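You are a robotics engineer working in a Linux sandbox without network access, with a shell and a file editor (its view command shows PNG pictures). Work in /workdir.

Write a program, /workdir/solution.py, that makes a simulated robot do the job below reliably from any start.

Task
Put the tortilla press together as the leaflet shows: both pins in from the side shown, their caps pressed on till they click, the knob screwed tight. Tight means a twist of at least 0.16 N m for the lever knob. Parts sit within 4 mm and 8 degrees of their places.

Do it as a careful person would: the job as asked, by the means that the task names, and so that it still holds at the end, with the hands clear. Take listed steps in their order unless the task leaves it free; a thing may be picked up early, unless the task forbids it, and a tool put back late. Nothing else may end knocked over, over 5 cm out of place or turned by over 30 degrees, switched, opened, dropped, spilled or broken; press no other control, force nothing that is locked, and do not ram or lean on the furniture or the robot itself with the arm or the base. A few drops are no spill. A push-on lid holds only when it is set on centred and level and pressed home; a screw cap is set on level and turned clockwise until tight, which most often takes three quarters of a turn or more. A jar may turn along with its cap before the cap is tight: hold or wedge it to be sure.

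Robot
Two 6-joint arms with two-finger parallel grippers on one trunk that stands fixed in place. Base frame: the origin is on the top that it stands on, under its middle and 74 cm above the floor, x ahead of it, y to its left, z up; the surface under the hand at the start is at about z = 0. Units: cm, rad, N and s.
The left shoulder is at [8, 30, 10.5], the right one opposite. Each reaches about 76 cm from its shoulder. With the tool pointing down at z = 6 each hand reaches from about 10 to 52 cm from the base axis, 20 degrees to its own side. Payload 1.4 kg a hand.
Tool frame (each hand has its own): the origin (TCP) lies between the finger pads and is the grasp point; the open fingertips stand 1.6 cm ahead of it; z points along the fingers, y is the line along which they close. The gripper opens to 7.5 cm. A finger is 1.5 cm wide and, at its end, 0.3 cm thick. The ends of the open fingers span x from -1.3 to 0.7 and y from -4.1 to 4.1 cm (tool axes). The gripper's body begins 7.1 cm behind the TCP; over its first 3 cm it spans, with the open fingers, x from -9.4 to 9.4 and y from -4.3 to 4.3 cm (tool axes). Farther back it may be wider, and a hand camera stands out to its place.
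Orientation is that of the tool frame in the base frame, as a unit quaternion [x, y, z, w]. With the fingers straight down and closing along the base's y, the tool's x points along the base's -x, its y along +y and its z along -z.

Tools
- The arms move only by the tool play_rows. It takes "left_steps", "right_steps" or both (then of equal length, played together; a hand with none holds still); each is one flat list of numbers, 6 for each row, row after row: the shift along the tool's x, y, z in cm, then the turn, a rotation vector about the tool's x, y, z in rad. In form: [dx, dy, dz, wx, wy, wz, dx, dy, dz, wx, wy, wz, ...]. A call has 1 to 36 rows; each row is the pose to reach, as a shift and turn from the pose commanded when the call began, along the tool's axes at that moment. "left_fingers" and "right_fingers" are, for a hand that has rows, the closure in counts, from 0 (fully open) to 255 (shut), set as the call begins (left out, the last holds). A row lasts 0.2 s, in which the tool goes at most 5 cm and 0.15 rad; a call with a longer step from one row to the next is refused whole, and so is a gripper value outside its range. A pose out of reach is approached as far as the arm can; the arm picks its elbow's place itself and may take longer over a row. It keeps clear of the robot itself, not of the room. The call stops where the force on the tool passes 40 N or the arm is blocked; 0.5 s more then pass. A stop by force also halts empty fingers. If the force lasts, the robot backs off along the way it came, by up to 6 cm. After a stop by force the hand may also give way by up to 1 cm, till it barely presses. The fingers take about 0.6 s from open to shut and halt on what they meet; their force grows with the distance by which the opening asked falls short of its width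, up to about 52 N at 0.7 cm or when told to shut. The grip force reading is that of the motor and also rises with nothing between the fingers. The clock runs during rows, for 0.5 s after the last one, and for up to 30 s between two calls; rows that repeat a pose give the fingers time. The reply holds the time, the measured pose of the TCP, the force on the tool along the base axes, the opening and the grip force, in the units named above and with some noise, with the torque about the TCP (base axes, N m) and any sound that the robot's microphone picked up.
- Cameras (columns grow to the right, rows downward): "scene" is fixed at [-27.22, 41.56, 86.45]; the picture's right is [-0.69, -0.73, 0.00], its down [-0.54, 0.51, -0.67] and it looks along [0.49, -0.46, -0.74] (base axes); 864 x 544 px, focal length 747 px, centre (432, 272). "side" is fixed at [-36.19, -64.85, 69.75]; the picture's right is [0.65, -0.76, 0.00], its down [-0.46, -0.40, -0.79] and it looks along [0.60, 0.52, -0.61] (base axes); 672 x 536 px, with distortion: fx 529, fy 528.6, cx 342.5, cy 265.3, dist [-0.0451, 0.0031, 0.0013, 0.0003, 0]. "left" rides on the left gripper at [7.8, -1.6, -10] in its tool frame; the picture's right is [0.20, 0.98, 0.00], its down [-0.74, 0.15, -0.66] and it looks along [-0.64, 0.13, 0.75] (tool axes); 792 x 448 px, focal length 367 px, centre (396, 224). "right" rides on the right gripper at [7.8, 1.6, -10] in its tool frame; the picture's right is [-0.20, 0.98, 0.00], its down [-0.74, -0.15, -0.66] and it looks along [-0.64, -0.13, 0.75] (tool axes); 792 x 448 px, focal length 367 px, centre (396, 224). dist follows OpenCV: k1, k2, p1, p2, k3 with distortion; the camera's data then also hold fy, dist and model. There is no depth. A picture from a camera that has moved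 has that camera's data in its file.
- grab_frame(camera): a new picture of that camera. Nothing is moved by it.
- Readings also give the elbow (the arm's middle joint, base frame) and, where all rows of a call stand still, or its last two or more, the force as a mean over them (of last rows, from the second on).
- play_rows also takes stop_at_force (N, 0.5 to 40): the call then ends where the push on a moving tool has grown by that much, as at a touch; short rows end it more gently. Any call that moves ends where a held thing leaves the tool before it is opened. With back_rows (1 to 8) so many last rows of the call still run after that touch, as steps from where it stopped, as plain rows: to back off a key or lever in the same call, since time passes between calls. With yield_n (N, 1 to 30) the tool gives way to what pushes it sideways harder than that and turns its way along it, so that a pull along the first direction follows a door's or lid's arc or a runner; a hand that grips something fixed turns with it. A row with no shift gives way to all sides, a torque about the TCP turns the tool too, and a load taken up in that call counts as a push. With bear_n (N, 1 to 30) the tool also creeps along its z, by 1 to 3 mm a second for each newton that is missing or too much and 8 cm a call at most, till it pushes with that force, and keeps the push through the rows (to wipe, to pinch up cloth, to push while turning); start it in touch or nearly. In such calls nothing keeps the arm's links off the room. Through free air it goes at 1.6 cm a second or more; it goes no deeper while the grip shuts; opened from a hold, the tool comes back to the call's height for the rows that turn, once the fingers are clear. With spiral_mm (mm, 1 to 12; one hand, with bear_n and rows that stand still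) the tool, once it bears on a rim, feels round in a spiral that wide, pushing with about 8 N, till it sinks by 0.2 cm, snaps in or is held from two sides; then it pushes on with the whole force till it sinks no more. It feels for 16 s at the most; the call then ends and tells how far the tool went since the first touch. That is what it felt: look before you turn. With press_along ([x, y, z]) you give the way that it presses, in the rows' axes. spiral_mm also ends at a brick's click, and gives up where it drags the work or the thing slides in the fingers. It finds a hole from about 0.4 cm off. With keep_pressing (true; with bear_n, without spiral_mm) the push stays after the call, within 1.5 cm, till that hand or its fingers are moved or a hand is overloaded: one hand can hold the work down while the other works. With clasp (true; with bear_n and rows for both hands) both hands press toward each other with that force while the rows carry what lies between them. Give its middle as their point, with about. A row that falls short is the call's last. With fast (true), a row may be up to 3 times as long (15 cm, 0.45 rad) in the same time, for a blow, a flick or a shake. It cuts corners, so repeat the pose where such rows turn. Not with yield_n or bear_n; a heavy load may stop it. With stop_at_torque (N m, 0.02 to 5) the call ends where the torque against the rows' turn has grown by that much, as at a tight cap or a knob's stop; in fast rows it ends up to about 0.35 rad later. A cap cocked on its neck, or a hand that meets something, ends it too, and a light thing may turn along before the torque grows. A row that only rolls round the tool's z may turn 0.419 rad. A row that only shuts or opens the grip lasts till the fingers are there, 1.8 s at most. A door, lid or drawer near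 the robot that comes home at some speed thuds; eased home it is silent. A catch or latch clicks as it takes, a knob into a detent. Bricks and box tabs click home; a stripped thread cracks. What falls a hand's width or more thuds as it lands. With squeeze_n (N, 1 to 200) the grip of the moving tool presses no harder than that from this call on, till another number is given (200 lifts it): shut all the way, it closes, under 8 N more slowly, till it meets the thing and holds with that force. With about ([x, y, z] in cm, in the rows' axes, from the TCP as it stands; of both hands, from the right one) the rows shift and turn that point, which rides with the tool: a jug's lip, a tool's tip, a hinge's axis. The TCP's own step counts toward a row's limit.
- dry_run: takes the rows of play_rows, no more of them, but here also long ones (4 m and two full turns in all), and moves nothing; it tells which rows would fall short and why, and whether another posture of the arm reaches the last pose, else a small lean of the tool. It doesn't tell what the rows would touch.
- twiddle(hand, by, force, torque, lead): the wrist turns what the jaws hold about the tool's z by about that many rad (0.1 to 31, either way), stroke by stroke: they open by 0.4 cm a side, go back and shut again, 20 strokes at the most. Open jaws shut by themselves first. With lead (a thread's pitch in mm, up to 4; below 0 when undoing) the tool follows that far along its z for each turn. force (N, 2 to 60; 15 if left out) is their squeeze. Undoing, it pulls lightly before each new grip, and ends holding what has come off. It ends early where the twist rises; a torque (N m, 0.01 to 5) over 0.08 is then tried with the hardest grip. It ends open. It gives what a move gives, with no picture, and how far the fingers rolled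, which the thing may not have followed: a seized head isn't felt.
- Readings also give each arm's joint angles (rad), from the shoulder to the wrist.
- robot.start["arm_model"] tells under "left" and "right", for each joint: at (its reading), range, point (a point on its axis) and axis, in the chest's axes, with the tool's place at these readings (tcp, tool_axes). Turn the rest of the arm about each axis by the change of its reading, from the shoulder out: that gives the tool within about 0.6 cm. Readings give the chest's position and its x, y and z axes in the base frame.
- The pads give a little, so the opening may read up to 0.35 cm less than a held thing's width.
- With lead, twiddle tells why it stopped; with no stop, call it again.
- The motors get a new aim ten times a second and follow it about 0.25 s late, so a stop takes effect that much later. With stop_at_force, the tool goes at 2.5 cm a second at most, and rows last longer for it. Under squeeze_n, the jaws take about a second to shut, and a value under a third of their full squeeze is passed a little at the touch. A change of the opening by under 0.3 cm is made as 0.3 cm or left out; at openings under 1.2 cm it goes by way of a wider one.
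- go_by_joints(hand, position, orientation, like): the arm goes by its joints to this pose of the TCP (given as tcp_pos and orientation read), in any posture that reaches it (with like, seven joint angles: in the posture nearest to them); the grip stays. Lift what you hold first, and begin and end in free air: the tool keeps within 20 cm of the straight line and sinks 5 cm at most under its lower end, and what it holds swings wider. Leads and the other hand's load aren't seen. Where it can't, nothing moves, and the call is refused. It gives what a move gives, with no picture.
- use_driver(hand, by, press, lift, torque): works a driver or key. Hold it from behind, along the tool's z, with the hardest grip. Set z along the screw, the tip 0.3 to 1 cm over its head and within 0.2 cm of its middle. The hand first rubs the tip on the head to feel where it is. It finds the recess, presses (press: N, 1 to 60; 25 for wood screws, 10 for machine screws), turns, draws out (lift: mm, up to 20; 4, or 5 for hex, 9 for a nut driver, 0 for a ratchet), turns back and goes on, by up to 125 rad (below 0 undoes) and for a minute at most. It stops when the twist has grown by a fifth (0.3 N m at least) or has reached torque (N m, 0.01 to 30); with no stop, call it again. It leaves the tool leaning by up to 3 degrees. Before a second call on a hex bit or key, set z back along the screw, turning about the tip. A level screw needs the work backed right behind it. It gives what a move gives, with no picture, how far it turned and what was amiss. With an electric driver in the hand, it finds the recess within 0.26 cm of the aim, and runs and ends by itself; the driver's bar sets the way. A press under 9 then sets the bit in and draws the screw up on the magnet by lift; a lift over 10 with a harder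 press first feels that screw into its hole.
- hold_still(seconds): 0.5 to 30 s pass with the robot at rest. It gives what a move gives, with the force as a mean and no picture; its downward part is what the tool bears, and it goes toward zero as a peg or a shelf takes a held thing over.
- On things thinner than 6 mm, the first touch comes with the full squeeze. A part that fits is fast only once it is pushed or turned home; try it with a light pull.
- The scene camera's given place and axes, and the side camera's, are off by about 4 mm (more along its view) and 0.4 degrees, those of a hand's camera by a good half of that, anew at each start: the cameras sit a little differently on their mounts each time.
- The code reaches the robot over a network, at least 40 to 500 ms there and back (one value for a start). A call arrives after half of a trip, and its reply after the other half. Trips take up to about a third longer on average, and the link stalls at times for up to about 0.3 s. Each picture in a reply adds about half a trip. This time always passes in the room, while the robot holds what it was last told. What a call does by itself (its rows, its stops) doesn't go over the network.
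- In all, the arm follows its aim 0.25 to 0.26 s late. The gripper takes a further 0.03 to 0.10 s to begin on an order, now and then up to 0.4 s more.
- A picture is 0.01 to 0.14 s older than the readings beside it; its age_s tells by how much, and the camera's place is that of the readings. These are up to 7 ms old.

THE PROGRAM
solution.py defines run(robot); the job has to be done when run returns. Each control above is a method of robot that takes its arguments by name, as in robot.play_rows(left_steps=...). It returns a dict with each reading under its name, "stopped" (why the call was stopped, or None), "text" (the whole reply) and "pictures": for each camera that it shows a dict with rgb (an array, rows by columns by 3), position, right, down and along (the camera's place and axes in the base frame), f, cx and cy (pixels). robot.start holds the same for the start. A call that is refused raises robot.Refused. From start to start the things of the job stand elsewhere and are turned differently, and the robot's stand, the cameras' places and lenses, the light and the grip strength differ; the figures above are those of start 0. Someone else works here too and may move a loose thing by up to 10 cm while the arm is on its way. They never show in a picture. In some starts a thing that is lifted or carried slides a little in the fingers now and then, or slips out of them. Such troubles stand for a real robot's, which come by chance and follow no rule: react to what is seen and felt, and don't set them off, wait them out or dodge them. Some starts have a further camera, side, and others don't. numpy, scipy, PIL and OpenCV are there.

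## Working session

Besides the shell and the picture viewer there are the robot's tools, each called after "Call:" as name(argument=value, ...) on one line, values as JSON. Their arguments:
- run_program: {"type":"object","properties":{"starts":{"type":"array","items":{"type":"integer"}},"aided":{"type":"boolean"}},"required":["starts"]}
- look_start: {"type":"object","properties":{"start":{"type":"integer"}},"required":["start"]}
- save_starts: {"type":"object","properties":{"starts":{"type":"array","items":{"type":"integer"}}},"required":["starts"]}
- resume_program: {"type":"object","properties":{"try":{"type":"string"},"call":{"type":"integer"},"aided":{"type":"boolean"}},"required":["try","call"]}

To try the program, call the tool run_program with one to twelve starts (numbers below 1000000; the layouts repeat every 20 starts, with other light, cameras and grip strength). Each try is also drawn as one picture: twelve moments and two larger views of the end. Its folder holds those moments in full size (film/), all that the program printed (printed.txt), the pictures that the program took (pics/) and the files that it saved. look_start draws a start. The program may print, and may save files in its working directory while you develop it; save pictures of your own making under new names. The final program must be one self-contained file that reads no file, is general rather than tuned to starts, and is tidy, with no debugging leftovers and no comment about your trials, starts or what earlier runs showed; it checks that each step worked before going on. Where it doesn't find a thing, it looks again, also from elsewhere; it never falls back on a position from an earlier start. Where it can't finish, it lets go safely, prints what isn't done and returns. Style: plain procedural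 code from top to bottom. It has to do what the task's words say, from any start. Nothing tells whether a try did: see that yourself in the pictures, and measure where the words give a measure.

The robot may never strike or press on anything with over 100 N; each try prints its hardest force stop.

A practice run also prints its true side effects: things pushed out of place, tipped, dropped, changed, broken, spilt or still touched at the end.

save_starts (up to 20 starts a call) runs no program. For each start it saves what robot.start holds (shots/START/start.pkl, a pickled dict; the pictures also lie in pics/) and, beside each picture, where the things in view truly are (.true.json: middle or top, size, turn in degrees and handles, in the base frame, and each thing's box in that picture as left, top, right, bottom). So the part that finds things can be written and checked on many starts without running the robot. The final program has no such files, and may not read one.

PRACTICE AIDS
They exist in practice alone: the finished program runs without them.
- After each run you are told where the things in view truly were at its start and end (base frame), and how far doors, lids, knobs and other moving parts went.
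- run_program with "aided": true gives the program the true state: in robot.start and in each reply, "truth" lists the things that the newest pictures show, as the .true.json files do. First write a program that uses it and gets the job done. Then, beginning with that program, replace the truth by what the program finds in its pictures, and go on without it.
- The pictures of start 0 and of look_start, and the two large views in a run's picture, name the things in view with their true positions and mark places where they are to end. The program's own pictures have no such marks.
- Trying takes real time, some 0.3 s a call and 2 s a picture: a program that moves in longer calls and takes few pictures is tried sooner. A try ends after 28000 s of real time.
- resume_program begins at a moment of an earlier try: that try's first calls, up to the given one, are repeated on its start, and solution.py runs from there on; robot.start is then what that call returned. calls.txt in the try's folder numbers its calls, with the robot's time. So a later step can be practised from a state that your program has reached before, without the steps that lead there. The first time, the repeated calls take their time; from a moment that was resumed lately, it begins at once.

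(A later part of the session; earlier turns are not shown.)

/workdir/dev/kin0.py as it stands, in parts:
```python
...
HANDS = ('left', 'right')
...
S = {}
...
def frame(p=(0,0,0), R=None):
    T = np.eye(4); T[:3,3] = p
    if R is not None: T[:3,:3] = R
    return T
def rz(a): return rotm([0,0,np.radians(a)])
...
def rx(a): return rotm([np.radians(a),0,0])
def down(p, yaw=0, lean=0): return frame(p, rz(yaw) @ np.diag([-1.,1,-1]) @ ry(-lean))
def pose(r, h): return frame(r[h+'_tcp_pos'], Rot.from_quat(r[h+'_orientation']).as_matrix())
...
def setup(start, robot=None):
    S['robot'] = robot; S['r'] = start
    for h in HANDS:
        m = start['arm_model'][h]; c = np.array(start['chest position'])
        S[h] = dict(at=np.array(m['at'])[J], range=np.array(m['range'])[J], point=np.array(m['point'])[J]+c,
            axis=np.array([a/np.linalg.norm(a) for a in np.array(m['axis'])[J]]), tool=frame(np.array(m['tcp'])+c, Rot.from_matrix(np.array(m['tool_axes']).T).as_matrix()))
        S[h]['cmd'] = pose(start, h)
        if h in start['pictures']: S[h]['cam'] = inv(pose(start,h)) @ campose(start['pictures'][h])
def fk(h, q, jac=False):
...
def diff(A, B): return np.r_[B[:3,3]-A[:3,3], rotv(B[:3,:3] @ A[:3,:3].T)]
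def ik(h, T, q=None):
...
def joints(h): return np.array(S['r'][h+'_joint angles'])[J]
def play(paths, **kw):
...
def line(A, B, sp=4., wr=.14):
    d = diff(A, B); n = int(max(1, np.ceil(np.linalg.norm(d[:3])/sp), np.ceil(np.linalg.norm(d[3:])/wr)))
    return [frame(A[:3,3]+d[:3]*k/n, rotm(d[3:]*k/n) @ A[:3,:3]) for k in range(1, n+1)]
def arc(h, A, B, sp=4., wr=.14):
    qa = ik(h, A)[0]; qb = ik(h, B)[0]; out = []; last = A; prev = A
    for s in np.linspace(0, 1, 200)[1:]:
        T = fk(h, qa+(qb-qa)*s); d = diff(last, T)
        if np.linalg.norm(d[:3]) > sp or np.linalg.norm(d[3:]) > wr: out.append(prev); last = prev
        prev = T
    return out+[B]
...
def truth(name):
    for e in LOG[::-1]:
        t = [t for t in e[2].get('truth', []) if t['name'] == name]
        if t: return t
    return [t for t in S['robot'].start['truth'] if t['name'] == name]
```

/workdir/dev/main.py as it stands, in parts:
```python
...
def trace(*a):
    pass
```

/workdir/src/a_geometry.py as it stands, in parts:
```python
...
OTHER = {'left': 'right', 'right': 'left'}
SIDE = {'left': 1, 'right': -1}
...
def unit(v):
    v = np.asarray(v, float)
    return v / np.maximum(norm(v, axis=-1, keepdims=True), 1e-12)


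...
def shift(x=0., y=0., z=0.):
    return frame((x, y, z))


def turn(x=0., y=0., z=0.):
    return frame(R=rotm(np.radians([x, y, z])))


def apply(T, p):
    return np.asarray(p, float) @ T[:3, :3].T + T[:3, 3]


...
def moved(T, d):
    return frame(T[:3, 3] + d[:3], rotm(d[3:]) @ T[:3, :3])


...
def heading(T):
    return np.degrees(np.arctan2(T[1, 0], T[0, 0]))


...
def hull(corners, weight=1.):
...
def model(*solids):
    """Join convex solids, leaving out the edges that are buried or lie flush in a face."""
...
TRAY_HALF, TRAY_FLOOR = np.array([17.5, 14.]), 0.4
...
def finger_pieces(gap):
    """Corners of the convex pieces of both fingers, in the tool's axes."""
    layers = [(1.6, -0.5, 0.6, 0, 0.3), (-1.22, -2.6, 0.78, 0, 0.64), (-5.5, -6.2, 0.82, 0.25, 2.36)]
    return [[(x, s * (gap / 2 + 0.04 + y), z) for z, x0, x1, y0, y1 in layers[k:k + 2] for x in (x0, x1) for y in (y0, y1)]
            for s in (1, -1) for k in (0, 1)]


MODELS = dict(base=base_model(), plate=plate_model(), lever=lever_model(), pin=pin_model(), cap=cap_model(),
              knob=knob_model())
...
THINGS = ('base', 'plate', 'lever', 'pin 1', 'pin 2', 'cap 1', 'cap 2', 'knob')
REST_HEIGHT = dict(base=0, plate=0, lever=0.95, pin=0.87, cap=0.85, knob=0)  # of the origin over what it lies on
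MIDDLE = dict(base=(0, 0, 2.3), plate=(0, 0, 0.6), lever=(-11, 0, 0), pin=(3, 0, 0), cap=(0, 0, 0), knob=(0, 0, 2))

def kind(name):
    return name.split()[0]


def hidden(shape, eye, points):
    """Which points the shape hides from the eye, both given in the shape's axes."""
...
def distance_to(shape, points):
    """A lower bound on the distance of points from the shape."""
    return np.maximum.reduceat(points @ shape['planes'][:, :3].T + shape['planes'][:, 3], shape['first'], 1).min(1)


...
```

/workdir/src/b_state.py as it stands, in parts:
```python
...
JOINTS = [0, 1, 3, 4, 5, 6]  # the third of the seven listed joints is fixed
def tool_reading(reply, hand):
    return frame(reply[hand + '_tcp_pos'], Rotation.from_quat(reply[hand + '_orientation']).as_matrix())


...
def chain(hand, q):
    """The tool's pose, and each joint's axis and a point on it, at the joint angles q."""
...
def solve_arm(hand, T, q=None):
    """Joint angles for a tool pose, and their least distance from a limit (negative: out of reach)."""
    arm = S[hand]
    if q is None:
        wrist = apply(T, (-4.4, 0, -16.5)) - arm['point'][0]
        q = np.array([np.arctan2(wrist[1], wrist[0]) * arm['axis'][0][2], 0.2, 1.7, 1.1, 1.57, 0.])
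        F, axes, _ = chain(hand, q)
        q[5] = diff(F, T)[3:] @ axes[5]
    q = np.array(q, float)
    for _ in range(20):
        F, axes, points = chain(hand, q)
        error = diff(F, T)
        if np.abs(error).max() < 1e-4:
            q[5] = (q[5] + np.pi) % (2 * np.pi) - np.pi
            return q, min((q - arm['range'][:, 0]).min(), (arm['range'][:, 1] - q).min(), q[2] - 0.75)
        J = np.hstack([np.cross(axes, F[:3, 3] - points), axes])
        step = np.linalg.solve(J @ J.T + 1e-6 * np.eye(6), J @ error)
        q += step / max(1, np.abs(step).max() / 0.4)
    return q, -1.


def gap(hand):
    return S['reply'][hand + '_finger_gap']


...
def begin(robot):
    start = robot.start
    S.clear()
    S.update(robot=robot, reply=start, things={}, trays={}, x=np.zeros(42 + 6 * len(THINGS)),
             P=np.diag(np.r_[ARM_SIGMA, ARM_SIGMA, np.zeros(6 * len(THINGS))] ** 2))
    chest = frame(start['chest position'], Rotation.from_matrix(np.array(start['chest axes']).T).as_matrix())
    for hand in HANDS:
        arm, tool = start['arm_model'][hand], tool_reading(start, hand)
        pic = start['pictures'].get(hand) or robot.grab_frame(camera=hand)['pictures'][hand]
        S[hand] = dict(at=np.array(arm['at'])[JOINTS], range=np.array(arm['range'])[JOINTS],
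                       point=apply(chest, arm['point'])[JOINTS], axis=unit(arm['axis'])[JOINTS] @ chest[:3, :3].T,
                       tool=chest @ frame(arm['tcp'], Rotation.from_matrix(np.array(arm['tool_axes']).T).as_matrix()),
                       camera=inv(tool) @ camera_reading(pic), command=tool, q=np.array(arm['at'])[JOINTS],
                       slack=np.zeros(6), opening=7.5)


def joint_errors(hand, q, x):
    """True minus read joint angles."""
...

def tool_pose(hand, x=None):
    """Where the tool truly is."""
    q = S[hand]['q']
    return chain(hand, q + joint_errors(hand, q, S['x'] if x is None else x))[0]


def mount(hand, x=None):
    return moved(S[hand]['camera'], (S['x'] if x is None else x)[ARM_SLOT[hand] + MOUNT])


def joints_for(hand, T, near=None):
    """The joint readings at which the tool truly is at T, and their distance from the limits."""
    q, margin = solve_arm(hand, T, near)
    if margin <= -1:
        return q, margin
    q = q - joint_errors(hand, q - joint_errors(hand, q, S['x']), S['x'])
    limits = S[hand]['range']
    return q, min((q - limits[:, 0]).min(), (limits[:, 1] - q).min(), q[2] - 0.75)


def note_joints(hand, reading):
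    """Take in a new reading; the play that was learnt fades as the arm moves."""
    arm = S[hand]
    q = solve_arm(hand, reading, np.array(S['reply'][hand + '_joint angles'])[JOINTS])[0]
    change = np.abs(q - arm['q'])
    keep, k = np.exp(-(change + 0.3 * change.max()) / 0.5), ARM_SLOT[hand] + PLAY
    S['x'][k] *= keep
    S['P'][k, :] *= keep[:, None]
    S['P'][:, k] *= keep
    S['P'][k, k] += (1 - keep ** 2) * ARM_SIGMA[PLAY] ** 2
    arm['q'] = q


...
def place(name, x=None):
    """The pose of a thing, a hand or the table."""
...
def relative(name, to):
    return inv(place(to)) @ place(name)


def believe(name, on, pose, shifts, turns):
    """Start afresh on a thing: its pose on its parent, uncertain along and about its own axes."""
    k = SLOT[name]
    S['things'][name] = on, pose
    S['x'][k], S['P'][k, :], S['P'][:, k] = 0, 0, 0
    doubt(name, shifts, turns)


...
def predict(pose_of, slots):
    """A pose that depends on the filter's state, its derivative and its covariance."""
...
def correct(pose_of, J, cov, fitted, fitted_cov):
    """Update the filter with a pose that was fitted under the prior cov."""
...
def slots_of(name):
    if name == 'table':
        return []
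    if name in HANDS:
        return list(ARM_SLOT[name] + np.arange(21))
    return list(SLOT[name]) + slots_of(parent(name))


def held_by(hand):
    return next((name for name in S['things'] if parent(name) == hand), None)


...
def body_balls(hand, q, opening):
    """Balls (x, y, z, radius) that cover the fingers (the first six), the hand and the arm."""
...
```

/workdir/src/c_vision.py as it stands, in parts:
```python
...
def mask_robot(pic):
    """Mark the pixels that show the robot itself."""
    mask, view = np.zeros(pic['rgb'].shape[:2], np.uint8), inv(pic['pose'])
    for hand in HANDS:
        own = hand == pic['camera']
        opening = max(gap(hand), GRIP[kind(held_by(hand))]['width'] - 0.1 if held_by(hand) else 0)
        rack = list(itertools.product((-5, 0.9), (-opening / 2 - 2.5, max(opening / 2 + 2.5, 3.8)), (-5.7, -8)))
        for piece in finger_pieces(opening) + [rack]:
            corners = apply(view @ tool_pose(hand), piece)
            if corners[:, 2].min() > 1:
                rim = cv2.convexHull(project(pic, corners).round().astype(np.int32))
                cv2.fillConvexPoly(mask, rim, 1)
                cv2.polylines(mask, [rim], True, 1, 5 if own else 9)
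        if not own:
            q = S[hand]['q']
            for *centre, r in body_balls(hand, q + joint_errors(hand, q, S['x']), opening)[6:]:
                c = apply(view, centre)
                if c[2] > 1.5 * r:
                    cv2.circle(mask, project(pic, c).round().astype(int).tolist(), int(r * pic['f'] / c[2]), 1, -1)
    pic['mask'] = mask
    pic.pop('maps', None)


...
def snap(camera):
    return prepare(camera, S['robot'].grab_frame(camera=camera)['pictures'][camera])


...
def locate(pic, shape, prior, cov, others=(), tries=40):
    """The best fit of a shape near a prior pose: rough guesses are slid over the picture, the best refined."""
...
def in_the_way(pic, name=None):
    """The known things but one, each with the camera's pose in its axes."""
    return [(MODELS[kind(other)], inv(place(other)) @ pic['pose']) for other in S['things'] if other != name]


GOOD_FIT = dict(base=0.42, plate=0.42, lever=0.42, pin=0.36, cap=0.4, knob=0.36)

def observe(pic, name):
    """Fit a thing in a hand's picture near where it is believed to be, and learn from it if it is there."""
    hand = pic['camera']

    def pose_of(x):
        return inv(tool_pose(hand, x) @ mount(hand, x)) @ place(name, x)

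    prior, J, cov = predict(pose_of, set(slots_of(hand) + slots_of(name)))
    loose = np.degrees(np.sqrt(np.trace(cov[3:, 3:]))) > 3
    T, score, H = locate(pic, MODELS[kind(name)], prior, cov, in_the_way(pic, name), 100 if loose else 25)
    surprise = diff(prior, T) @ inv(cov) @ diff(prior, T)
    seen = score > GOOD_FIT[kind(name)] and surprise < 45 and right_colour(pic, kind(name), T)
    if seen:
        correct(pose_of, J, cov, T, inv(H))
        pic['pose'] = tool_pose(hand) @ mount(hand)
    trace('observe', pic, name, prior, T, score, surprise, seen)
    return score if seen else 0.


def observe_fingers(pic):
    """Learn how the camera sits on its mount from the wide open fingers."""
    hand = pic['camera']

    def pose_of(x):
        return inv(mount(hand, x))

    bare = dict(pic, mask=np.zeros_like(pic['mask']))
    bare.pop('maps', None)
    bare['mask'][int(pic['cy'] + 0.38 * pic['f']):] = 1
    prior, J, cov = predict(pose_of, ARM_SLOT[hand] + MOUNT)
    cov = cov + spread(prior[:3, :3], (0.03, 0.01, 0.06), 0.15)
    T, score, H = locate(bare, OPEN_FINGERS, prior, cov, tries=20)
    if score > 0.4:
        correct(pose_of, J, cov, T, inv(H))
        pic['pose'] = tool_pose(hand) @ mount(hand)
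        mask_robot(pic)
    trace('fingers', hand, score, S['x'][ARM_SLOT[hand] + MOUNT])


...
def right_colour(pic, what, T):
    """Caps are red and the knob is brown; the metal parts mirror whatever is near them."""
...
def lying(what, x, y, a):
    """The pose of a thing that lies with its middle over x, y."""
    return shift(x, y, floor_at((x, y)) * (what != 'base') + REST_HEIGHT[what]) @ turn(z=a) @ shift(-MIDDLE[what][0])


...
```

```bash
cd /workdir; cat > solution.py <<'EOF'
import sys; sys.path.insert(0, '/workdir/dev')
from kin0 import *
def run(robot):
    setup(robot.start, robot); f = open('log.txt','w'); rng = np.random.default_rng(0)
    def say(*a): print(*a, file=f, flush=True)
    tray = truth('blue plate tray')[0]['centre']
    T0 = {'left': down([30,14,12], -40, 10), 'right': down([22,-14,12], 90, 15)}
    play({h: arc(h, S[h]['cmd'], T0[h])+[T0[h]] for h in HANDS})
    err = lambda T: np.concatenate([diff(pose(S['r'],h), T[h])[:3] for h in HANDS])
    D = np.array([6,10,12,8,4,4])/1000
    def goal(): return {h: frame(T0[h][:3,3]+rng.uniform(-.4,.4,3), T0[h][:3,:3]) for h in HANDS}
    def dith(T, amps): return {h: [fk(h, ik(h,T[h],joints(h))[0]+a*D) for a in amps] for h in HANDS}
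    for k in range(2):
        T = goal(); play({h:[T[h]] for h in HANDS}); say('plain', S['r']['time'], err(T))
        for s in (1,2,4): S['r'] = robot.hold_still(seconds=s); say(' hold', S['r']['time'], err(T))
    for name, amps in (('d1',(0,1.5,-1.2,.9,-.6,.3,0)), ('d2',(1,1,-.75,-.75,.5,.5,-.25,-.25,0))):
        for k in range(4):
            T = goal(); play(dith(T, amps)); say(name, S['r']['time'], err(T))
    for k in range(3):
        T = goal(); play({h:[T[h]] for h in HANDS}); say('int', S['r']['time'], err(T))
        for i in range(4):
            e = err(T).reshape(2,3); play({h:[frame(S[h]['cmd'][:3,3]+e[j], T[h][:3,:3])] for j,h in enumerate(HANDS)}); say('   ', S['r']['time'], err(T))
    for k in range(3):
        T = goal(); play({h:[T[h]] for h in HANDS}); say('kick', S['r']['time'], err(T))
        for i in range(3):
            e = err(T).reshape(2,3); play({h:[frame(T[h][:3,3]+e[j]*(.15/max(.05,np.linalg.norm(e[j]))), T[h][:3,:3])]*2+[T[h]] for j,h in enumerate(HANDS)}); say('   ', S['r']['time'], err(T))
    for c in (64,128,192,220,255):
        play({'left':[S['left']['cmd']]*3}, left_fingers=c); say('fingers', c, S['r']['left_finger_gap'], S['r']['left_finger_force'])
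    h='left'; play({'right': arc('right', S['right']['cmd'], down([30,-35,13],0,10))})
    for R in (down([0,0,0],-45,0)[:3,:3], down([0,0,0],-45,30)[:3,:3], rz(-45)@rx(30)@down([0,0,0])[:3,:3]):
        p = np.array([11, 11., 0]) if tray[1]>23 else np.array([10,14.,0])
        play({h: arc(h, S[h]['cmd'], frame(p+[0,0,10],R))}); play({h: line(S[h]['cmd'], frame(p+[0,0,4],R), 2)})
        play({h: line(S[h]['cmd'], frame(p+[0,0,-1],R), .5)}, stop_at_force=5); say(S['r']['text'].split('\n')[:3], S['r']['stopped'])
        A = S[h]['cmd']
        for z in (0,.3,.6,1,1.5,2,1,0,-1):
            C = frame(A[:3,3]-[0,0,z], A[:3,:3]); r = play({h:[C,C,C]}); q = ik(h,pose(r,h),joints(h))[0]; Jm = fk(h,q,True)[1]
            say('press', z, diff(C,pose(r,h))[:3], 'F', r[h+'_mean force'], 'dq', (1000*(q-ik(h,C,q)[0])).round(0), 'tau', (Jm.T@np.r_[np.array(r[h+'_mean force'])/100, r[h+'_torque']]).round(2), r['stopped'])
            if r['stopped']: break
        play({h: line(S[h]['cmd'], frame(p+[0,0,10],R))})
EOF
```

```text
(no output)
```

Call:
run_program(starts=[7,19], aided=true)

```text
start 7: the program ran to its end; ended at 154 s after 89 calls; force stops 0; side effects: none; picture: runs/004_start7/film.png
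truly, at the start (base frame, cm): press base middle [33.3, 1.0, 3.9], turned -117.0 degrees; upper press plate middle [40.5, 30.1, 2.0], turned -158.0 degrees; press lever middle [35.7, -22.5, 1.9], turned -90.0 degrees; hinge pin middle [40.7, -34.0, 1.3], turned -102.0 degrees; hinge pin middle [46.7, -34.0, 1.3], turned -102.0 degrees; lever knob middle [23.7, -34.5, 2.3], turned 18.0 degrees; pin cap middle [24.2, 28.5, 1.3], turned 172.0 degrees; pin cap middle [24.2, 22.0, 1.3], turned 172.0 degrees; blue plate tray middle [36.2, 29.5, 0.8], turned -90.0 degrees; blue lever tray middle [36.2, -29.5, 0.8], turned -90.0 degrees; yellow t-shirt middle [34.8, -58.0, 3.9], its own corners (two of the hem, then the upper outer ends) [[34.1, -62.9, 0.6], [35.8, -58.4, 0.5], [42.9, -52.7, 0.5], [24.2, -59.7, 0.5]], the middle of its top edge [33.8, -53.8, 1.1], 18% lying open; pink washing basket middle [34.2, 58.0, 3.5], turned -90.0 degrees; teal t-shirt middle [33.9, 58.7, 4.0], its own corners (two of the hem, then the upper outer ends) [[34.1, 50.9, 0.5], [33.9, 57.4, 0.5], [43.0, 63.5, 0.5], [26.0, 52.9, 0.5]], the middle of its top edge [35.5, 66.0, 1.6], 18% lying open; blue washing basket middle [34.2, -58.0, 3.5], turned -90.0 degrees; orange napkin middle [58.6, 58.0, 2.0], its own corners [[50.4, 63.6, 0.5], [53.0, 50.0, 0.5], [64.2, 49.1, 2.7], [67.5, 66.1, 2.2]], 31% lying open; white linen basket middle [58.9, 58.0, 2.3], turned -90.0 degrees
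truly, at the end (base frame, cm): press base middle [33.3, 1.0, 3.9], turned -117.0 degrees; upper press plate middle [40.5, 30.1, 2.0], turned -158.0 degrees; press lever middle [35.7, -22.5, 1.9], turned -90.0 degrees; hinge pin middle [40.7, -34.0, 1.3], turned -102.0 degrees; hinge pin middle [46.7, -34.0, 1.3], turned -102.0 degrees; lever knob middle [23.7, -34.5, 2.3], turned 18.0 degrees; pin cap middle [24.2, 28.5, 1.3], turned 172.0 degrees; blue lever tray middle [36.2, -29.5, 0.8], turned -90.0 degrees; yellow t-shirt middle [34.8, -58.0, 3.9], its own corners (two of the hem, then the upper outer ends) [[34.1, -62.9, 0.6], [35.8, -58.4, 0.5], [42.9, -52.7, 0.5], [24.2, -59.7, 0.5]], the middle of its top edge [33.8, -53.8, 1.1], 18% lying open; blue washing basket middle [34.2, -58.0, 3.5], turned -90.0 degrees; blue plate tray middle [36.2, 29.5, 0.8], turned -90.0 degrees; green dish towel middle [58.8, -58.4, 2.2], its own corners [[67.5, -51.9, 0.5], [50.7, -49.2, 0.5], [50.3, -63.8, 0.5], [67.5, -66.2, 0.5]], 25% lying open; grey linen basket middle [58.9, -58.0, 2.3], turned -90.0 degrees
STOP stopped in row 7 (left hand): the force on the tool changed by as much as was asked; the commanded pose now lies on the row's line, as far along as the tool got []
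STOP stopped in row 6 (left hand): the force on the tool changed by as much as was asked; the commanded pose now lies on the row's line, as far along as the tool got []
STOP stopped in row 7 (left hand): the force on the tool changed by as much as was asked; the commanded pose now lies on the row's line, as far along as the tool got []

start 19: the program ran to its end; ended at 142 s after 89 calls; force stops 0; side effects: none; picture: runs/004_start19/film.png
truly, at the start (base frame, cm): press base middle [37.6, -0.1, 3.9], turned -56.0 degrees; upper press plate middle [40.3, 31.5, 2.0], turned -90.0 degrees; press lever middle [34.8, -23.5, 1.9], turned -88.0 degrees; hinge pin middle [40.1, -34.8, 1.3], turned -100.0 degrees; hinge pin middle [46.1, -34.6, 1.3], turned -99.0 degrees; lever knob middle [19.9, -36.4, 2.3], turned 82.0 degrees; pin cap middle [24.2, 28.5, 1.3], turned 172.0 degrees; pin cap middle [24.2, 22.0, 1.3], turned 172.0 degrees; blue plate tray middle [36.2, 29.5, 0.8], turned -90.0 degrees; blue lever tray middle [35.4, -30.5, 0.8], turned -88.0 degrees; yellow t-shirt middle [34.8, -58.0, 3.9], its own corners (two of the hem, then the upper outer ends) [[34.1, -62.9, 0.6], [35.8, -58.4, 0.5], [42.9, -52.7, 0.5], [24.2, -59.7, 0.5]], the middle of its top edge [33.8, -53.8, 1.1], 18% lying open; pink washing basket middle [34.2, 58.0, 3.5], turned -90.0 degrees; teal t-shirt middle [33.9, 58.7, 4.0], its own corners (two of the hem, then the upper outer ends) [[34.1, 50.9, 0.5], [33.9, 57.4, 0.5], [43.0, 63.5, 0.5], [26.0, 52.9, 0.5]], the middle of its top edge [35.5, 66.0, 1.6], 18% lying open; blue washing basket middle [34.2, -58.0, 3.5], turned -90.0 degrees; orange napkin middle [58.6, 58.0, 2.0], its own corners [[50.4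, 63.6, 0.5], [53.0, 50.0, 0.5], [64.2, 49.1, 2.7], [67.5, 66.1, 2.2]], 31% lying open; white linen basket middle [58.9, 58.0, 2.3], turned -90.0 degrees
truly, at the end (base frame, cm): press base middle [37.6, -0.1, 3.9], turned -56.0 degrees; upper press plate middle [40.3, 31.5, 2.0], turned -90.0 degrees; press lever middle [34.8, -23.5, 1.9], turned -88.0 degrees; hinge pin middle [40.1, -34.8, 1.3], turned -100.0 degrees; hinge pin middle [46.1, -34.6, 1.3], turned -99.0 degrees; lever knob middle [19.9, -36.4, 2.3], turned 82.0 degrees; pin cap middle [24.2, 28.5, 1.3], turned 172.0 degrees; pin cap middle [24.2, 22.0, 1.3], turned 172.0 degrees; blue lever tray middle [35.4, -30.5, 0.8], turned -88.0 degrees; yellow t-shirt middle [34.8, -58.0, 3.9], its own corners (two of the hem, then the upper outer ends) [[34.1, -62.9, 0.6], [35.8, -58.4, 0.5], [42.9, -52.7, 0.5], [24.2, -59.7, 0.5]], the middle of its top edge [33.8, -53.8, 1.1], 18% lying open; blue washing basket middle [34.2, -58.0, 3.5], turned -90.0 degrees; blue plate tray middle [36.2, 29.5, 0.8], turned -90.0 degrees; green dish towel middle [58.8, -58.4, 2.2], its own corners [[67.5, -51.9, 0.5], [50.7, -49.2, 0.5], [50.3, -63.8, 0.5], [67.5, -66.2, 0.5]], 25% lying open; grey linen basket middle [58.9, -58.0, 2.3], turned -90.0 degrees
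STOP stopped in row 6 (left hand): the force on the tool changed by as much as was asked; the commanded pose now lies on the row's line, as far along as the tool got []
STOP stopped in row 7 (left hand): the force on the tool changed by as much as was asked; the commanded pose now lies on the row's line, as far along as the tool got []
STOP stopped in row 6 (left hand): the force on the tool changed by as much as was asked; the commanded pose now lies on the row's line, as far along as the tool got []
```

```bash
cd /workdir; sed 's/  */ /g' runs/004_start7/log.txt; grep -E "press|plain|hold" runs/004_start19/log.txt | sed 's/  */ /g' | head -17
```

```text
plain 4.6 [-0.03 -0.094 -0.227 -0.057 0.081 0.21 ]
 hold 6.5 [-0.03 -0.104 -0.237 -0.057 0.081 0.21 ]
 hold 9.4 [-0.02 -0.104 -0.227 -0.057 0.081 0.2 ]
 hold 14.3 [-0.01 -0.104 -0.217 -0.067 0.071 0.18 ]
plain 15.5 [ 0.035 0.024 0.155 0.008 -0.037 -0.178]
 hold 17.4 [ 0.035 0.034 0.155 0.028 -0.017 -0.108]
 hold 20.3 [ 0.035 0.034 0.155 0.028 -0.017 -0.098]
 hold 25.2 [ 0.025 0.034 0.135 0.028 -0.007 -0.088]
d1 27.5 [ 0.026 -0.003 0.074 -0.049 0.031 -0.027]
d1 29.8 [ 0.05 0.058 -0.017 -0.011 -0.014 -0.022]
d1 32.2 [ 0.032 -0.003 0.028 0.055 -0.002 0.05 ]
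d1 34.5 [ 0.061 -0.069 0.188 -0.003 -0.01 0.098]
d2 37.3 [-0.011 -0.028 0.017 -0.054 0.007 0.017]
d2 40.0 [0.045 0.01 0.043 0.022 0.062 0.069]
d2 42.8 [-0.043 0.026 0.03 0.021 -0.019 0.007]
d2 45.5 [-0.001 -0.03 0.01 -0.033 -0.005 -0.058]
int 46.6 [-0.016 -0.031 -0.137 -0.016 0.099 0.258]
 47.8 [ 0.024 -0.021 0.043 -0.066 -0.021 -0.142]
 48.9 [ 0.024 -0.011 0.043 0.034 -0.101 -0.132]
 50.1 [ 0.024 -0.011 0.043 0.074 -0.031 -0.072]
 51.1 [ 0.014 -0.011 0.043 0.064 -0.041 0.028]
int 52.3 [-0.13 0.144 0.122 -0.026 0.063 0.182]
 53.4 [-0. -0.066 -0.058 0.044 -0.027 0.002]
 54.5 [ 0.02 -0.016 -0.048 0.044 -0.027 0.002]
 55.6 [ 0.02 -0.026 -0.058 0.044 0.033 0.002]
 56.8 [ 0.02 -0.066 -0.008 0.014 0.003 -0.028]
int 58.0 [ 0.052 0.024 -0. 0.18 0.016 0.036]
 59.1 [ 0.022 -0.046 -0. 0.02 0.066 0.126]
 60.3 [-0.008 -0.006 0.01 -0.04 -0.044 -0.034]
 61.4 [-0.008 0.004 -0. -0.04 -0.044 -0.034]
 62.5 [-0.008 0.004 -0. -0.05 -0.034 -0.034]
kick 63.7 [ 0.009 -0.102 -0.004 -0.012 -0.097 -0.051]
 65.2 [-0.091 -0.002 -0.004 0.058 -0.027 0.029]
 66.6 [-0.091 -0.012 -0.004 0.008 0.003 0.029]
 68.2 [-0.091 -0.002 -0.014 0.028 -0.027 0.039]
kick 69.3 [-0.218 -0.032 0.039 0.046 -0.058 0.013]
 70.8 [-0.048 -0.022 0.049 -0.024 0.032 0.023]
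 72.3 [-0.028 -0.012 0.039 0.006 0.012 0.013]
 73.8 [-0.018 0.008 0.039 0.006 0.002 0.013]
kick 75.0 [ 0.032 0.014 -0.228 0.031 0.095 0.056]
 76.5 [ 0.052 0.054 -0.068 0.051 0.005 0.036]
 78.0 [-0.008 -0.036 0.012 0.061 0.005 0.036]
 79.5 [-0.008 -0.026 0.032 0.031 0.035 0.026]
fingers 64 5.62 0.1
fingers 128 3.71 0.0
fingers 192 1.91 0.0
fingers 220 1.01 0.0
fingers 255 0.0 42.3
['time: 97.7', 'left_tcp_pos: [10.91, 11.0, 1.77]', 'left_orientation: [0.381, 0.925, -0.001, -0.003]'] stopped in row 7 (left hand): the force on the tool changed by as much as was asked; the commanded pose now lies on the row's line, as far along as the tool got
press 0 [ 0. -0.01 0. ] F [0.01, -0.25, 0.42] dq [ 0. 0. -0. -0. -0. 0.] tau [ 0. -0.02 -0.09 0.04 -0.03 0.02] None
press 0.3 [-0.03 -0.07 0.25] F [0.26, 0.65, 3.96] dq [ 3. -5. -6. 9. 0. 0.] tau [-0.06 -0.72 -0.62 0.22 -0.02 -0.05] None
press 0.6 [-0.04 -0.08 0.53] F [0.94, 0.02, 6.56] dq [ 3. -11. -14. 22. 0. 1.] tau [-0.19 -1.24 -1.39 0.13 -0. -0.02] None
press 1 [-0.04 -0.08 0.92] F [0.68, 0.28, 10.33] dq [ 3. -19. -24. 39. 0. 1.] tau [-0.11 -1.85 -1.95 0.39 -0.05 -0.06] None
press 1.5 [-0.04 -0.08 1.4 ] F [0.76, 0.15, 14.61] dq [ 3. -29. -35. 62. 0. 1.] tau [-0.17 -2.61 -2.79 0.52 -0.11 -0.01] None
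press 2 [-0.05 -0.07 1.88] F [0.74, 0.24, 19.56] dq [ 4. -40. -46. 84. 0. 1.] tau [-0.16 -3.53 -3.74 0.68 -0.16 -0.02] None
press 1 [-0.04 -0.07 0.92] F [0.41, 0.15, 8.07] dq [ 3. -19. -23. 40. 0. 1.] tau [-0.13 -1.44 -1.53 0.3 -0.11 0.02] None
press 0 [-0.01 -0.03 -0.01] F [-0.07, 0.75, -0.46] dq [ 2. -0. 0. -1. 1. -0.] tau [ 0.01 0.12 0.32 0.13 -0.01 -0.05] None
press -1 [-0.04 0.03 -0.23] F [0.25, 0.23, -1.91] dq [ 2. 5. 5. -8. -0. -1.] tau [-0.03 0.32 0.38 -0.07 0.07 -0.05] None
['time: 118.2', 'left_tcp_pos: [10.98, 11.0, 2.02]', 'left_orientation: [0.371, 0.891, -0.098, 0.241]'] stopped in row 6 (left hand): the force on the tool changed by as much as was asked; the commanded pose now lies on the row's line, as far along as the tool got
press 0 [0. 0. 0.] F [-0.33, 0.74, 0.26] dq [0. 0. 0. 0. 0. 0.] tau [ 0.03 0.02 0.16 0.16 -0.07 0.01] None
press 0.3 [0.02 0.01 0.29] F [-1.15, 2.6, 5.2] dq [ -1. -6. -10. 16. -0. 1.] tau [ 0.06 -0.69 -0.74 0.28 -0.02 0.01] None
press 0.6 [0.03 0.01 0.58] F [-1.64, 3.56, 9.32] dq [ -2. -12. -19. 30. -1. -2.] tau [ 0.08 -1.27 -1.63 0.29 0.07 -0.01] None
press 1 [0.02 0.01 0.97] F [-2.09, 3.63, 14.13] dq [ -2. -20. -32. 51. -2. -5.] tau [ 0.16 -2.01 -2.97 0.09 0.09 -0. ] None
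press 1.5 [0.03 0.09 1.31] F [-3.32, 5.26, 19.78] dq [ -2. -26. -45. 76. -2. -13.] tau [ 0.34 -2.74 -4.01 0.24 0.08 -0.08] None
press 2 [0.01 0.1 1.78] F [-3.99, 8.34, 27.16] dq [ -0. -38. -60. 103. -2. -11.] tau [ 0.32 -3.76 -5.25 0.48 0.2 -0.13] None
press 1 [0.03 0.04 0.94] F [-2.73, 4.2, 12.14] dq [ -0. -23. -29. 48. -1. -12.] tau [ 0.31 -1.6 -2.16 0.37 -0.06 -0.06] None
press 0 [ 0.02 0.02 -0.01] F [0.1, 0.58, -1.68] dq [ 1. -5. 4. -4. 1. -9.] tau [-0.03 0.3 0.65 0.2 -0.01 -0.03] None
press -1 [ 0.03 0.05 -0.11] F [0.12, -0.03, -2.42] dq [-1. 1. 4. -4. -1. -7.] tau [ 0.01 0.38 0.7 0.12 -0.04 -0.02] None
['time: 139.1', 'left_tcp_pos: [11.03, 11.01, 1.78]', 'left_orientation: [0.37, 0.893, 0.237, 0.097]'] stopped in row 7 (left hand): the force on the tool changed by as much as was asked; the commanded pose now lies on the row's line, as far along as the tool got
press 0 [-0.03 0.02 -0.05] F [0.33, 1.45, 0.8] dq [ 3. 4. -0. 1. 3. 4.] tau [-0.19 -0.13 0.29 0.28 0.03 0.02] None
press 0.3 [0.02 0.02 0.23] F [-0.54, 0.22, 2.89] dq [ 1. -2. -6. 12. 3. 4.] tau [ 0.06 -0.51 -0.24 0.36 -0.03 -0.03] None
press 0.6 [0. 0.02 0.51] F [0.11, 0.57, 4.82] dq [ 1. -8. -11. 23. 3. 5.] tau [-0.11 -0.81 -0.33 0.64 0.09 -0.09] None
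press 1 [0.01 0.02 0.89] F [-1.0, -1.02, 8.06] dq [ 1. -16. -18. 38. 3. 4.] tau [ 0.17 -1.48 -1.16 0.71 0. -0.08] None
press 1.5 [ 0.01 -0.02 1.37] F [-1.13, -1.85, 11.49] dq [ 2. -25. -28. 57. 3. 1.] tau [ 0.21 -2.17 -1.81 0.91 0.06 -0.11] None
press 2 [-0.01 -0.05 1.79] F [-1.38, -2.49, 14.72] dq [ 6. -37. -33. 71. 7. 2.] tau [ 0.28 -2.69 -2.26 1.23 0.14 -0.18] None
press 1 [0.01 0.03 0.89] F [-0.38, -1.19, 6.74] dq [ 4. -15. -18. 38. 6. 1.] tau [ 0.05 -1.32 -1.14 0.47 0.05 -0.04] None
press 0 [ 0.06 0.05 -0.05] F [-0.08, 0.65, -1.01] dq [ 2. 6. -1. 2. 7. 2.] tau [-0.03 0.23 0.33 0.03 -0.07 0.01] None
press -1 [ 0.08 0.11 -0.22] F [-0.24, -0.29, -2.26] dq [ 2. 11. 3. -3. 7. -0.] tau [ 0.04 0.36 0.15 -0.32 -0.08 0.1 ] None
plain 4.4 [-0. 0.016 -0.097 -0.057 0.061 0.26 ]
 hold 6.2 [-0. 0.006 -0.097 -0.067 0.061 0.26 ]
 hold 8.9 [ 0.01 0.006 -0.097 -0.067 0.061 0.25 ]
 hold 13.7 [ 0.02 0.006 -0.077 -0.077 0.051 0.24 ]
plain 14.7 [ 0.095 0.084 0.305 0.038 -0.127 -0.158]
 hold 16.5 [ 0.095 0.094 0.305 0.008 -0.117 -0.128]
 hold 19.2 [ 0.085 0.094 0.295 0.008 -0.107 -0.118]
 hold 24.0 [ 0.075 0.094 0.275 0.008 -0.097 -0.108]
press 0 [0.02 0.01 0. ] F [0.2, -0.86, 0.53] dq [-1. -0. 0. 0. 0. -1.] tau [-0.02 -0.1 -0.34 -0.12 -0.07 0.04] None
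press 0.3 [ 0.04 -0.06 0.24] F [-0.16, -0.58, 3.88] dq [-2. -6. -5. 7. -1. 1.] tau [ 0.06 -0.72 -0.89 0.04 -0.09 0.02] None
press 0.6 [ 0.02 -0.07 0.53] F [0.25, -0.61, 6.52] dq [ -1. -12. -13. 20. -1. -1.] tau [-0.04 -1.19 -1.43 0.12 -0.08 0.03] None
press 1 [ 0.04 -0.07 0.91] F [-0.18, -1.55, 10.6] dq [ -1. -19. -23. 37. -1. -1.] tau [ 0.06 -1.92 -2.41 0.16 -0.23 0.1 ] None
press 1.5 [ 0.02 -0.08 1.39] F [0.12, -1.42, 14.26] dq [ -2. -32. -32. 57. -4. -2.] tau [ 0.02 -2.57 -3.1 0.29 -0.29 0.07] None
press 2 [ 0. -0.11 1.86] F [0.5, -0.33, 19.3] dq [ -1. -41. -45. 78. -4. -3.] tau [-0.08 -3.43 -3.78 0.67 -0.24 -0. ] None
press 1 [ 0.01 -0.08 0.91] F [0.17, -0.92, 8.26] dq [ -3. -23. -19. 34. -5. -4.] tau [ 0.02 -1.55 -1.9 0.09 -0.14 0.02] None
press 0 [ 0.03 -0.08 -0.04] F [0.44, -0.33, -1.25] dq [-3. -0. 1. -6. -4. -4.] tau [-0.06 0.14 0.03 -0.21 0.02 -0.01] None
press -1 [-0.04 0.17 -0.2 ] F [0.23, 0.08, -1.6] dq [-4. 1. 9. -6. -4. -6.] tau [-0.03 0.24 0.27 -0.1 0.05 -0.03] None
```

```bash
cd /workdir; python3 - <<'EOF'
import re
p='src/b_state.py'; s=open(p).read()
s=s.replace("""command=tool, q=np.array(arm['at'])[JOINTS],
                       slack=np.zeros(6), opening=7.5)""","""command=tool, q=np.array(arm['at'])[JOINTS])""")
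s=s.replace("S.update(robot=robot, reply=start, things={}, trays={}, x=np.zeros(42 + 6 * len(THINGS)),","S.update(robot=robot, reply=start, things={}, trays={}, rng=np.random.default_rng(0), x=np.zeros(42 + 6 * len(THINGS)),")
s=s.replace('''def tool_pose(hand, x=None):
    """Where the tool truly is."""
    q = S[hand]['q']
    return chain(hand, q + joint_errors(hand, q, S['x'] if x is None else x))[0]
''','''def true_joints(hand, x=None):
    return S[hand]['q'] + joint_errors(hand, S[hand]['q'], S['x'] if x is None else x)


def tool_pose(hand, x=None):
    """Where the tool truly is."""
    return chain(hand, true_joints(hand, x))[0]
''')
a=s.index('def joints_for'); b=s.index('def note_joints')
s=s[:a]+'''def as_read(hand, q):
    """The pose that is read when the joints truly are at q."""
    return chain(hand, q - joint_errors(hand, q - joint_errors(hand, q, S['x']), S['x']))[0]


'''+s[b:]
open(p,'w').write(s)
p='src/c_vision.py'; s=open(p).read()
s=s.replace("""            q = S[hand]['q']
            for *centre, r in body_balls(hand, q + joint_errors(hand, q, S['x']), opening)[6:]:""","""            for *centre, r in body_balls(hand, true_joints(hand), opening)[6:]:""")
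s=s.replace("GRIP[kind(held_by(hand))]['width']","WIDTH[kind(held_by(hand))]")
a=s.index('def observe(pic'); b=s.index('def observe_fingers')
s=s[:a]+'''def observe(pic, name, learn=True):
    """Fit a thing in a hand's picture near where it is believed to be. Gives the fit's score, 0 if it isn't there."""
    hand = pic['camera']

    def pose_of(x):
        return inv(tool_pose(hand, x) @ mount(hand, x)) @ place(name, x)

    prior, J, cov = predict(pose_of, set(slots_of(hand) + slots_of(name)))
    loose = np.degrees(np.sqrt(np.trace(cov[3:, 3:]))) > 3
    T, score, H = locate(pic, MODELS[kind(name)], prior, cov, in_the_way(pic, name), 100 if loose else 25)
    surprise = diff(prior, T) @ inv(cov) @ diff(prior, T)
    seen = score > GOOD_FIT[kind(name)] and surprise < 45 and right_colour(pic, kind(name), T)
    if seen and learn:
        correct(pose_of, J, cov, T, inv(H))
        pic['pose'] = tool_pose(hand) @ mount(hand)
    trace('observe', pic, name, prior, T, score, surprise, seen, learn)
    return score if seen else 0.


'''+s[b:]
open(p,'w').write(s)
p='src/a_geometry.py'; s=open(p).read()
s=s.replace("MIDDLE = dict(","WIDTH = dict(base=5.3, plate=1.16, lever=1.4, pin=1.7, cap=1.7, knob=3.6)  # where it is gripped\nMIDDLE = dict(")
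open(p,'w').write(s)
EOF
cat > src/d_motion.py <<'EOF'
# ---------------------------------------------------------------- keeping clear

def rim_distance(points):
    """How far points are from the nearest tray rim, seen from above."""
    return np.min([np.abs((np.abs(apply(inv(T), points)[..., :2]) - TRAY_HALF).max(-1) + 0.6) - 0.6
                   for T in S['trays'].values()], 0)


def room_distance(points):
    """How far points are from the table, the trays, the trunk, and the room kept free round the trays for what stands there."""
    x, y, z = np.moveaxis(points, -1, 0)
    left, right = [S['trays'][hand][:2, 3] for hand in HANDS]
    beyond = np.maximum(y - left[1], right[1] - y) - TRAY_HALF[1]
    far = max(left[0], right[0]) + TRAY_HALF[0]
    return np.min([z - TRAY_FLOOR, np.maximum(rim_distance(points), z - 1.6),
                   np.maximum(2.5 - beyond, z - 7.5), np.maximum(7 - beyond, z - 12.5),
                   np.maximum((far + 0.5 * z - x) / 1.12, np.abs(y - (left[1] + right[1]) / 2) - 23),
                   np.hypot(x + 0.3 * np.maximum(z - 8, 0), y) - np.where(z < 10, 5.5, 3.5)], 0)


def things_distance(points, ignore=()):
    d = np.full(len(points), 9.)
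    for name in S['things']:
        if name not in ignore:
            local = apply(inv(place(name)), points)
            corners = MODELS[kind(name)]['edges'][:, :3]
            near = (np.maximum(corners.min(0) - local, local - corners.max(0)) < 9).all(1)
            if near.any():
                d[near] = np.minimum(d[near], distance_to(MODELS[kind(name)], local[near]))
    return d


def between(a, b):
    """The least gap between each ball of a and the balls of b."""
    return (norm(a[..., None, :3] - b[..., None, :, :3], axis=-1) - b[..., None, :, 3]).min(-1) - a[..., 3]


def clearance(hand, joints, opening=None, ignore=(), load=True):
    """The room left round an arm for each row of true joint angles. Fingers and load may come 1 cm nearer than the rest."""
    held = held_by(hand)
    balls = np.array([body_balls(hand, q, gap(hand) if opening is None else opening) for q in joints])
    room = between(balls[:, :17], balls[:, [*range(18, 25), 33, 34]]).min(1)
    allowance = (np.arange(balls.shape[1]) < 6) + 9. * (np.arange(balls.shape[1]) > 32)
    if held and load:
        points = MODELS[kind(held)]['edges'][:, :3]
        points = apply(relative(held, hand), points[::len(points) // 40 + 1])
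        cargo = np.array([apply(chain(hand, q)[0], points) for q in joints])
        balls = np.hstack([balls, np.pad(cargo, ((0, 0), (0, 0), (0, 1)))])
        allowance = np.r_[allowance, np.ones(len(points))]
    things = things_distance(balls[..., :3].reshape(-1, 3), (held, *ignore)).reshape(balls.shape[:2])
    fixed = np.minimum(room_distance(balls[..., :3]), things) - balls[..., 3] + allowance
    other = between(balls, body_balls(OTHER[hand], true_joints(OTHER[hand]), gap(OTHER[hand])))
    return np.minimum(room, np.minimum(fixed, other).min(1))


# ---------------------------------------------------------------- moving

STIFFNESS = np.array([8000, 8000, 8000, 1000, 1000, 1000.])  # of the joints, N cm a rad
STICTION = np.array([6, 10, 12, 7, 4, 4]) / 1000             # rad
DOWN = frame(R=np.diag([-1., 1, -1]))


def take_in(reply):
    """Note a reply's readings, and whether a held thing is gone."""
    S['reply'] = reply
    for hand in HANDS:
        note_joints(hand, tool_reading(reply, hand))
    return reply


def check_grips():
    for hand in HANDS:
        name = held_by(hand)
        if name and gap(hand) < 0.5 * WIDTH[kind(name)]:
            T = place(name)
            believe(name, 'table', lying(kind(name), *apply(T, MIDDLE[kind(name)])[:2], heading(T)), 3, 20)
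            raise RuntimeError(f'the {kind(name)} slipped out of the {hand} hand')


def play(paths, **options):
    """Lead one or both hands through lists of poses as they are read. False if that was cut short."""
    n = max(map(len, paths.values()))
    for first in range(0, n, 20):
        part = {hand: (poses + poses[-1:] * n)[first:min(n, first + 20)] for hand, poses in paths.items()}
        steps = {hand + '_steps': [float(v) for T in poses for v in diff(np.eye(4), inv(S[hand]['command']) @ T)]
                 for hand, poses in part.items()}
        reply = take_in(S['robot'].play_rows(**steps, **options))
        cut = reply['stopped'] or 'out of reach' in reply['text']
        for hand, poses in part.items():
            S[hand]['command'] = tool_reading(reply, hand) if cut else poses[-1]
        trace('play', part, options, reply)
        if cut:
            take_in(S['robot'].hold_still(seconds=0.5))
        check_grips()
        if cut:
            return False
    return True


def rows(hand, stations, pace=4.):
    """Rows of at most pace cm from the commanded pose through a list of true joint angles."""
    q = solve_arm(hand, S[hand]['command'], S[hand]['q'])[0]
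    q, poses = q + joint_errors(hand, q, S['x']), [S[hand]['command']]
    for goal in stations:
        n, longest = 0, 2
        while longest > 1:
            n = max(n + 1, int(n * longest))
            leg = [as_read(hand, between_) for between_ in np.linspace(q, goal, n + 1)[1:]]
            longest = max(max(norm(d[:3]) / pace, norm(d[3:]) / 0.14) for d in map(diff, poses[-1:] + leg, leg))
        q, poses = goal, poses + leg
    return poses[1:]


def joints_at(hand, T):
    q, margin = solve_arm(hand, T, S[hand]['q'])
    if margin < -0.06:
        raise RuntimeError(f'the {hand} hand cannot reach')
    return q


def straight(hand, T):
    """Joint angles along the straight line from where the tool is to T."""
    here = tool_pose(hand)
    d = diff(here, T)
    n = int(max(norm(d[:3]) / 3, norm(d[3:]) / 0.13)) + 1
    return [joints_at(hand, moved(here, d * (k + 1) / n)) for k in range(n)]


def glide(hand, T, pace=1.5, **options):
    return play({hand: rows(hand, straight(hand, T), pace)}, **options)


def dither(q):
    """A fading tremble about q that frees the joints from their friction."""
    return [q + a * STICTION for a in (1, 1, -0.75, -0.75, 0.5, 0.5, -0.25, -0.25, 0)]


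def settle(hand, T, tolerance=0.1, pace=1.5):
    """Bring the tool to T through free air, and take out what it rests off its command."""
    for k in range(4):
        stations = straight(hand, T)
        if not play({hand: rows(hand, stations + dither(stations[-1]), pace)}):
            return False
        miss = diff(tool_pose(hand), T)
        trace('settle', hand, miss)
        if norm(miss[:3]) > 2:
            return False
        miss = norm(miss * [1, 1, 1, 5, 5, 5])
        command = S[hand]['command']
        S[hand]['command'] = moved(command, np.clip(miss / 0.2, 0.3, 1) * diff(command, tool_reading(S['reply'], hand)))
        if miss < tolerance:
            break
    return miss < 0.3


def relax(*hands):
    """Command the hands to where they are, so that they stop pushing."""
    play({hand: rows(hand, [true_joints(hand)], 1.5) for hand in hands})


def fingers(hand, opening):
    return {hand + '_fingers': int(round(255 * (1 - opening / 7.5)))}


def set_fingers(hand, opening, **options):
    play({hand: [S[hand]['command']] * 3}, **fingers(hand, opening), **options)


def raised(hand, q, z):
    T = chain(hand, q)[0]
    limits = S[hand]['range']
    return np.clip(solve_arm(hand, shift(z=max(0, z - T[2, 3])) @ T, q)[0], np.minimum(q, limits[:, 0] + 0.1),
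                   np.maximum(q, limits[:, 1] - 0.1))


def route(hand, goal, opening):
    """Stations in joint angles that lead to goal clear of everything, or None."""
    start = true_joints(hand)
    ends = np.minimum(clearance(hand, [start, goal], opening) - 0.4, 2.5)
    routes = [[goal]] + [[raised(hand, start, z), raised(hand, goal, z), goal] for z in (9, 12, 15, 19, 24)]
    limits = S[hand]['range']
    for z in S['rng'].uniform(10, 24, 40):
        a, b = raised(hand, start, z), raised(hand, goal, z)
        routes.append([a, np.clip((a + b) / 2 + S['rng'].normal(0, 0.3, 6), limits[:, 0] + 0.1, limits[:, 1] - 0.1), b, goal])
    for stations in routes:
        joints = np.vstack([np.linspace(a, b, int(np.abs(b - a).max() / 0.06) + 2) for a, b in zip([start] + stations, stations)])
        needed = np.min([end + 8 * np.abs(joints - q).max(1) for end, q in zip(ends, (start, goal))], 0)
        if (clearance(hand, joints, opening) > np.minimum(needed, 2.5)).all():
            return stations
    return None


def travel(hand, T, opening=None):
    """Go to T by a free way, with the fingers set to an opening unless they hold something."""
    goal, margin = solve_arm(hand, T)
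    stations = route(hand, goal, max(gap(hand), opening or 0)) if margin > 0 else None
    if stations is None:
        raise RuntimeError(f'the {hand} hand found no free way')
    options = {} if opening is None else fingers(hand, opening)
    if not play({hand: rows(hand, [q for q in stations for _ in range(2)], 2.5 if held_by(hand) else 4.5)}, **options):
        raise RuntimeError(f'the {hand} hand was stopped on its way')
    reading = tool_reading(S['reply'], hand)
    if norm(diff(S[hand]['command'], reading)[:3]) > 0.5:
        S[hand]['command'] = reading


def park(hand):
    """Take a hand out of the other one's way, to hang over its own side."""
    T = shift(30, SIDE[hand] * 33, 17) @ DOWN @ turn(y=-15)
    if norm(diff(tool_pose(hand), T)[:3]) > 4:
        travel(hand, T)


# ---------------------------------------------------------------- looking

def landmarks(name, near=None, within=4.):
    """Some points on a thing, all over it or near a place."""
    points = apply(place(name), MODELS[kind(name)]['edges'][:, :3])
    if near is not None:
        points = points[norm(points - near, axis=1) < within]
    return points[::len(points) // 16 + 1]


def viewpoints(hand, marks, side, distance, opening):
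    """Reachable tool poses, the best first, from which the hand's camera sees marks ({thing: points}) from a side."""
    rng, n = S['rng'], 8000
    points = np.vstack(list(marks.values()))
    centre, camera = points.mean(0), mount(hand)
    out = centre - S[hand]['point'][0]
    tilts = np.c_[rng.normal(0, 0.4, (n, 2)), np.zeros(n)]
    yaws = np.outer(np.arctan2(out[1], out[0]) + rng.uniform(-2.3, 2.3, n), (0, 0, 1))
    R = Rotation.from_rotvec(yaws).as_matrix() @ DOWN[:3, :3] @ Rotation.from_rotvec(tilts).as_matrix()
    rays = np.c_[rng.uniform(-0.7, 0.7, n), rng.uniform(-0.45, 0.15, n), np.ones(n)]
    ranges = distance + rng.exponential(5, n)
    sights = np.einsum('nij,nj->ni', R @ camera[:3, :3], unit(rays))
    eyes = centre - sights * ranges[:, None]
    origins = eyes - R @ camera[:3, 3]
    local = np.einsum('nji,npj->npi', R, points - origins[:, None])
    seen = apply(inv(camera), local)
    lost = (np.abs(seen[..., :2]) > seen[..., 2:] * [0.95, 0.52]).any(2)
    own_fingers = model(*[hull(piece) for piece in finger_pieces(opening)])
    lost |= hidden(own_fingers, camera[:3, 3], local.reshape(-1, 3)).reshape(lost.shape)
    cost = 2 * ranges / distance + (np.arccos(-sights @ unit(side)) / 0.6) ** 2 + 0.5 * rays[:, 0] ** 2 + 0.3 * norm(tilts, axis=1)
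    cost += 0.15 * norm(R - tool_pose(hand)[:3, :3], axis=(1, 2))
    own = body_balls(hand, true_joints(hand), opening)[:17]
    own[:, :3] = apply(inv(tool_pose(hand)), own[:, :3])
    other = body_balls(OTHER[hand], true_joints(OTHER[hand]), gap(OTHER[hand]))
    free = []
    for k in np.argsort(cost + 5 * lost.mean(1))[:2500]:
        T = frame(origins[k], R[k])
        balls = np.c_[apply(T, own[:, :3]), own[:, 3]]
        if between(balls, other).min() < 3 or (balls[:, 2] - balls[:, 3]).min() < 5.5:
            continue
        q, margin = solve_arm(hand, T)
        if margin < 0.12 or clearance(hand, [q], opening)[0] < 3:
            continue
        lines = points - eyes[k]
        along = np.clip((other[:, :3] - eyes[k]) @ lines.T / (lines ** 2).sum(1), 0, 1)
        lost[k] |= (norm(eyes[k] + along[..., None] * lines - other[:, None, :3], axis=2) < 0.9 * other[:, 3:]).any(0)
        owners = np.repeat(list(marks), [len(p) for p in marks.values()])
        for name in S['things']:
            back = inv(place(name))
            lost[k] |= hidden(MODELS[kind(name)], apply(back, eyes[k]), apply(back, points)) & (owners != name)
        free.append((cost[k] + 5 * lost[k].mean(), k, T))
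        if len(free) == 25:
            break
    return [T for _, _, T in sorted(free)]


def view(hand, marks, side, distance, opening=1.3):
    """Take a picture of marks with an empty hand's camera."""
    for T in viewpoints(hand, marks, side, distance, opening)[:6]:
        if route(hand, solve_arm(hand, T)[0], max(opening, gap(hand))):
            travel(hand, T, opening)
            return snap(hand)
    raise RuntimeError(f'the {hand} camera found no place to look from')


EOF
sed -i 's/between_ for between_/q_ for q_/; s/as_read(hand, between_) for between_ in/as_read(hand, step) for step in/' src/d_motion.py; grep -n "for step in" src/d_motion.py
```

```text
108:            leg = [as_read(hand, step) for step in np.linspace(q, goal, n + 1)[1:]]
```

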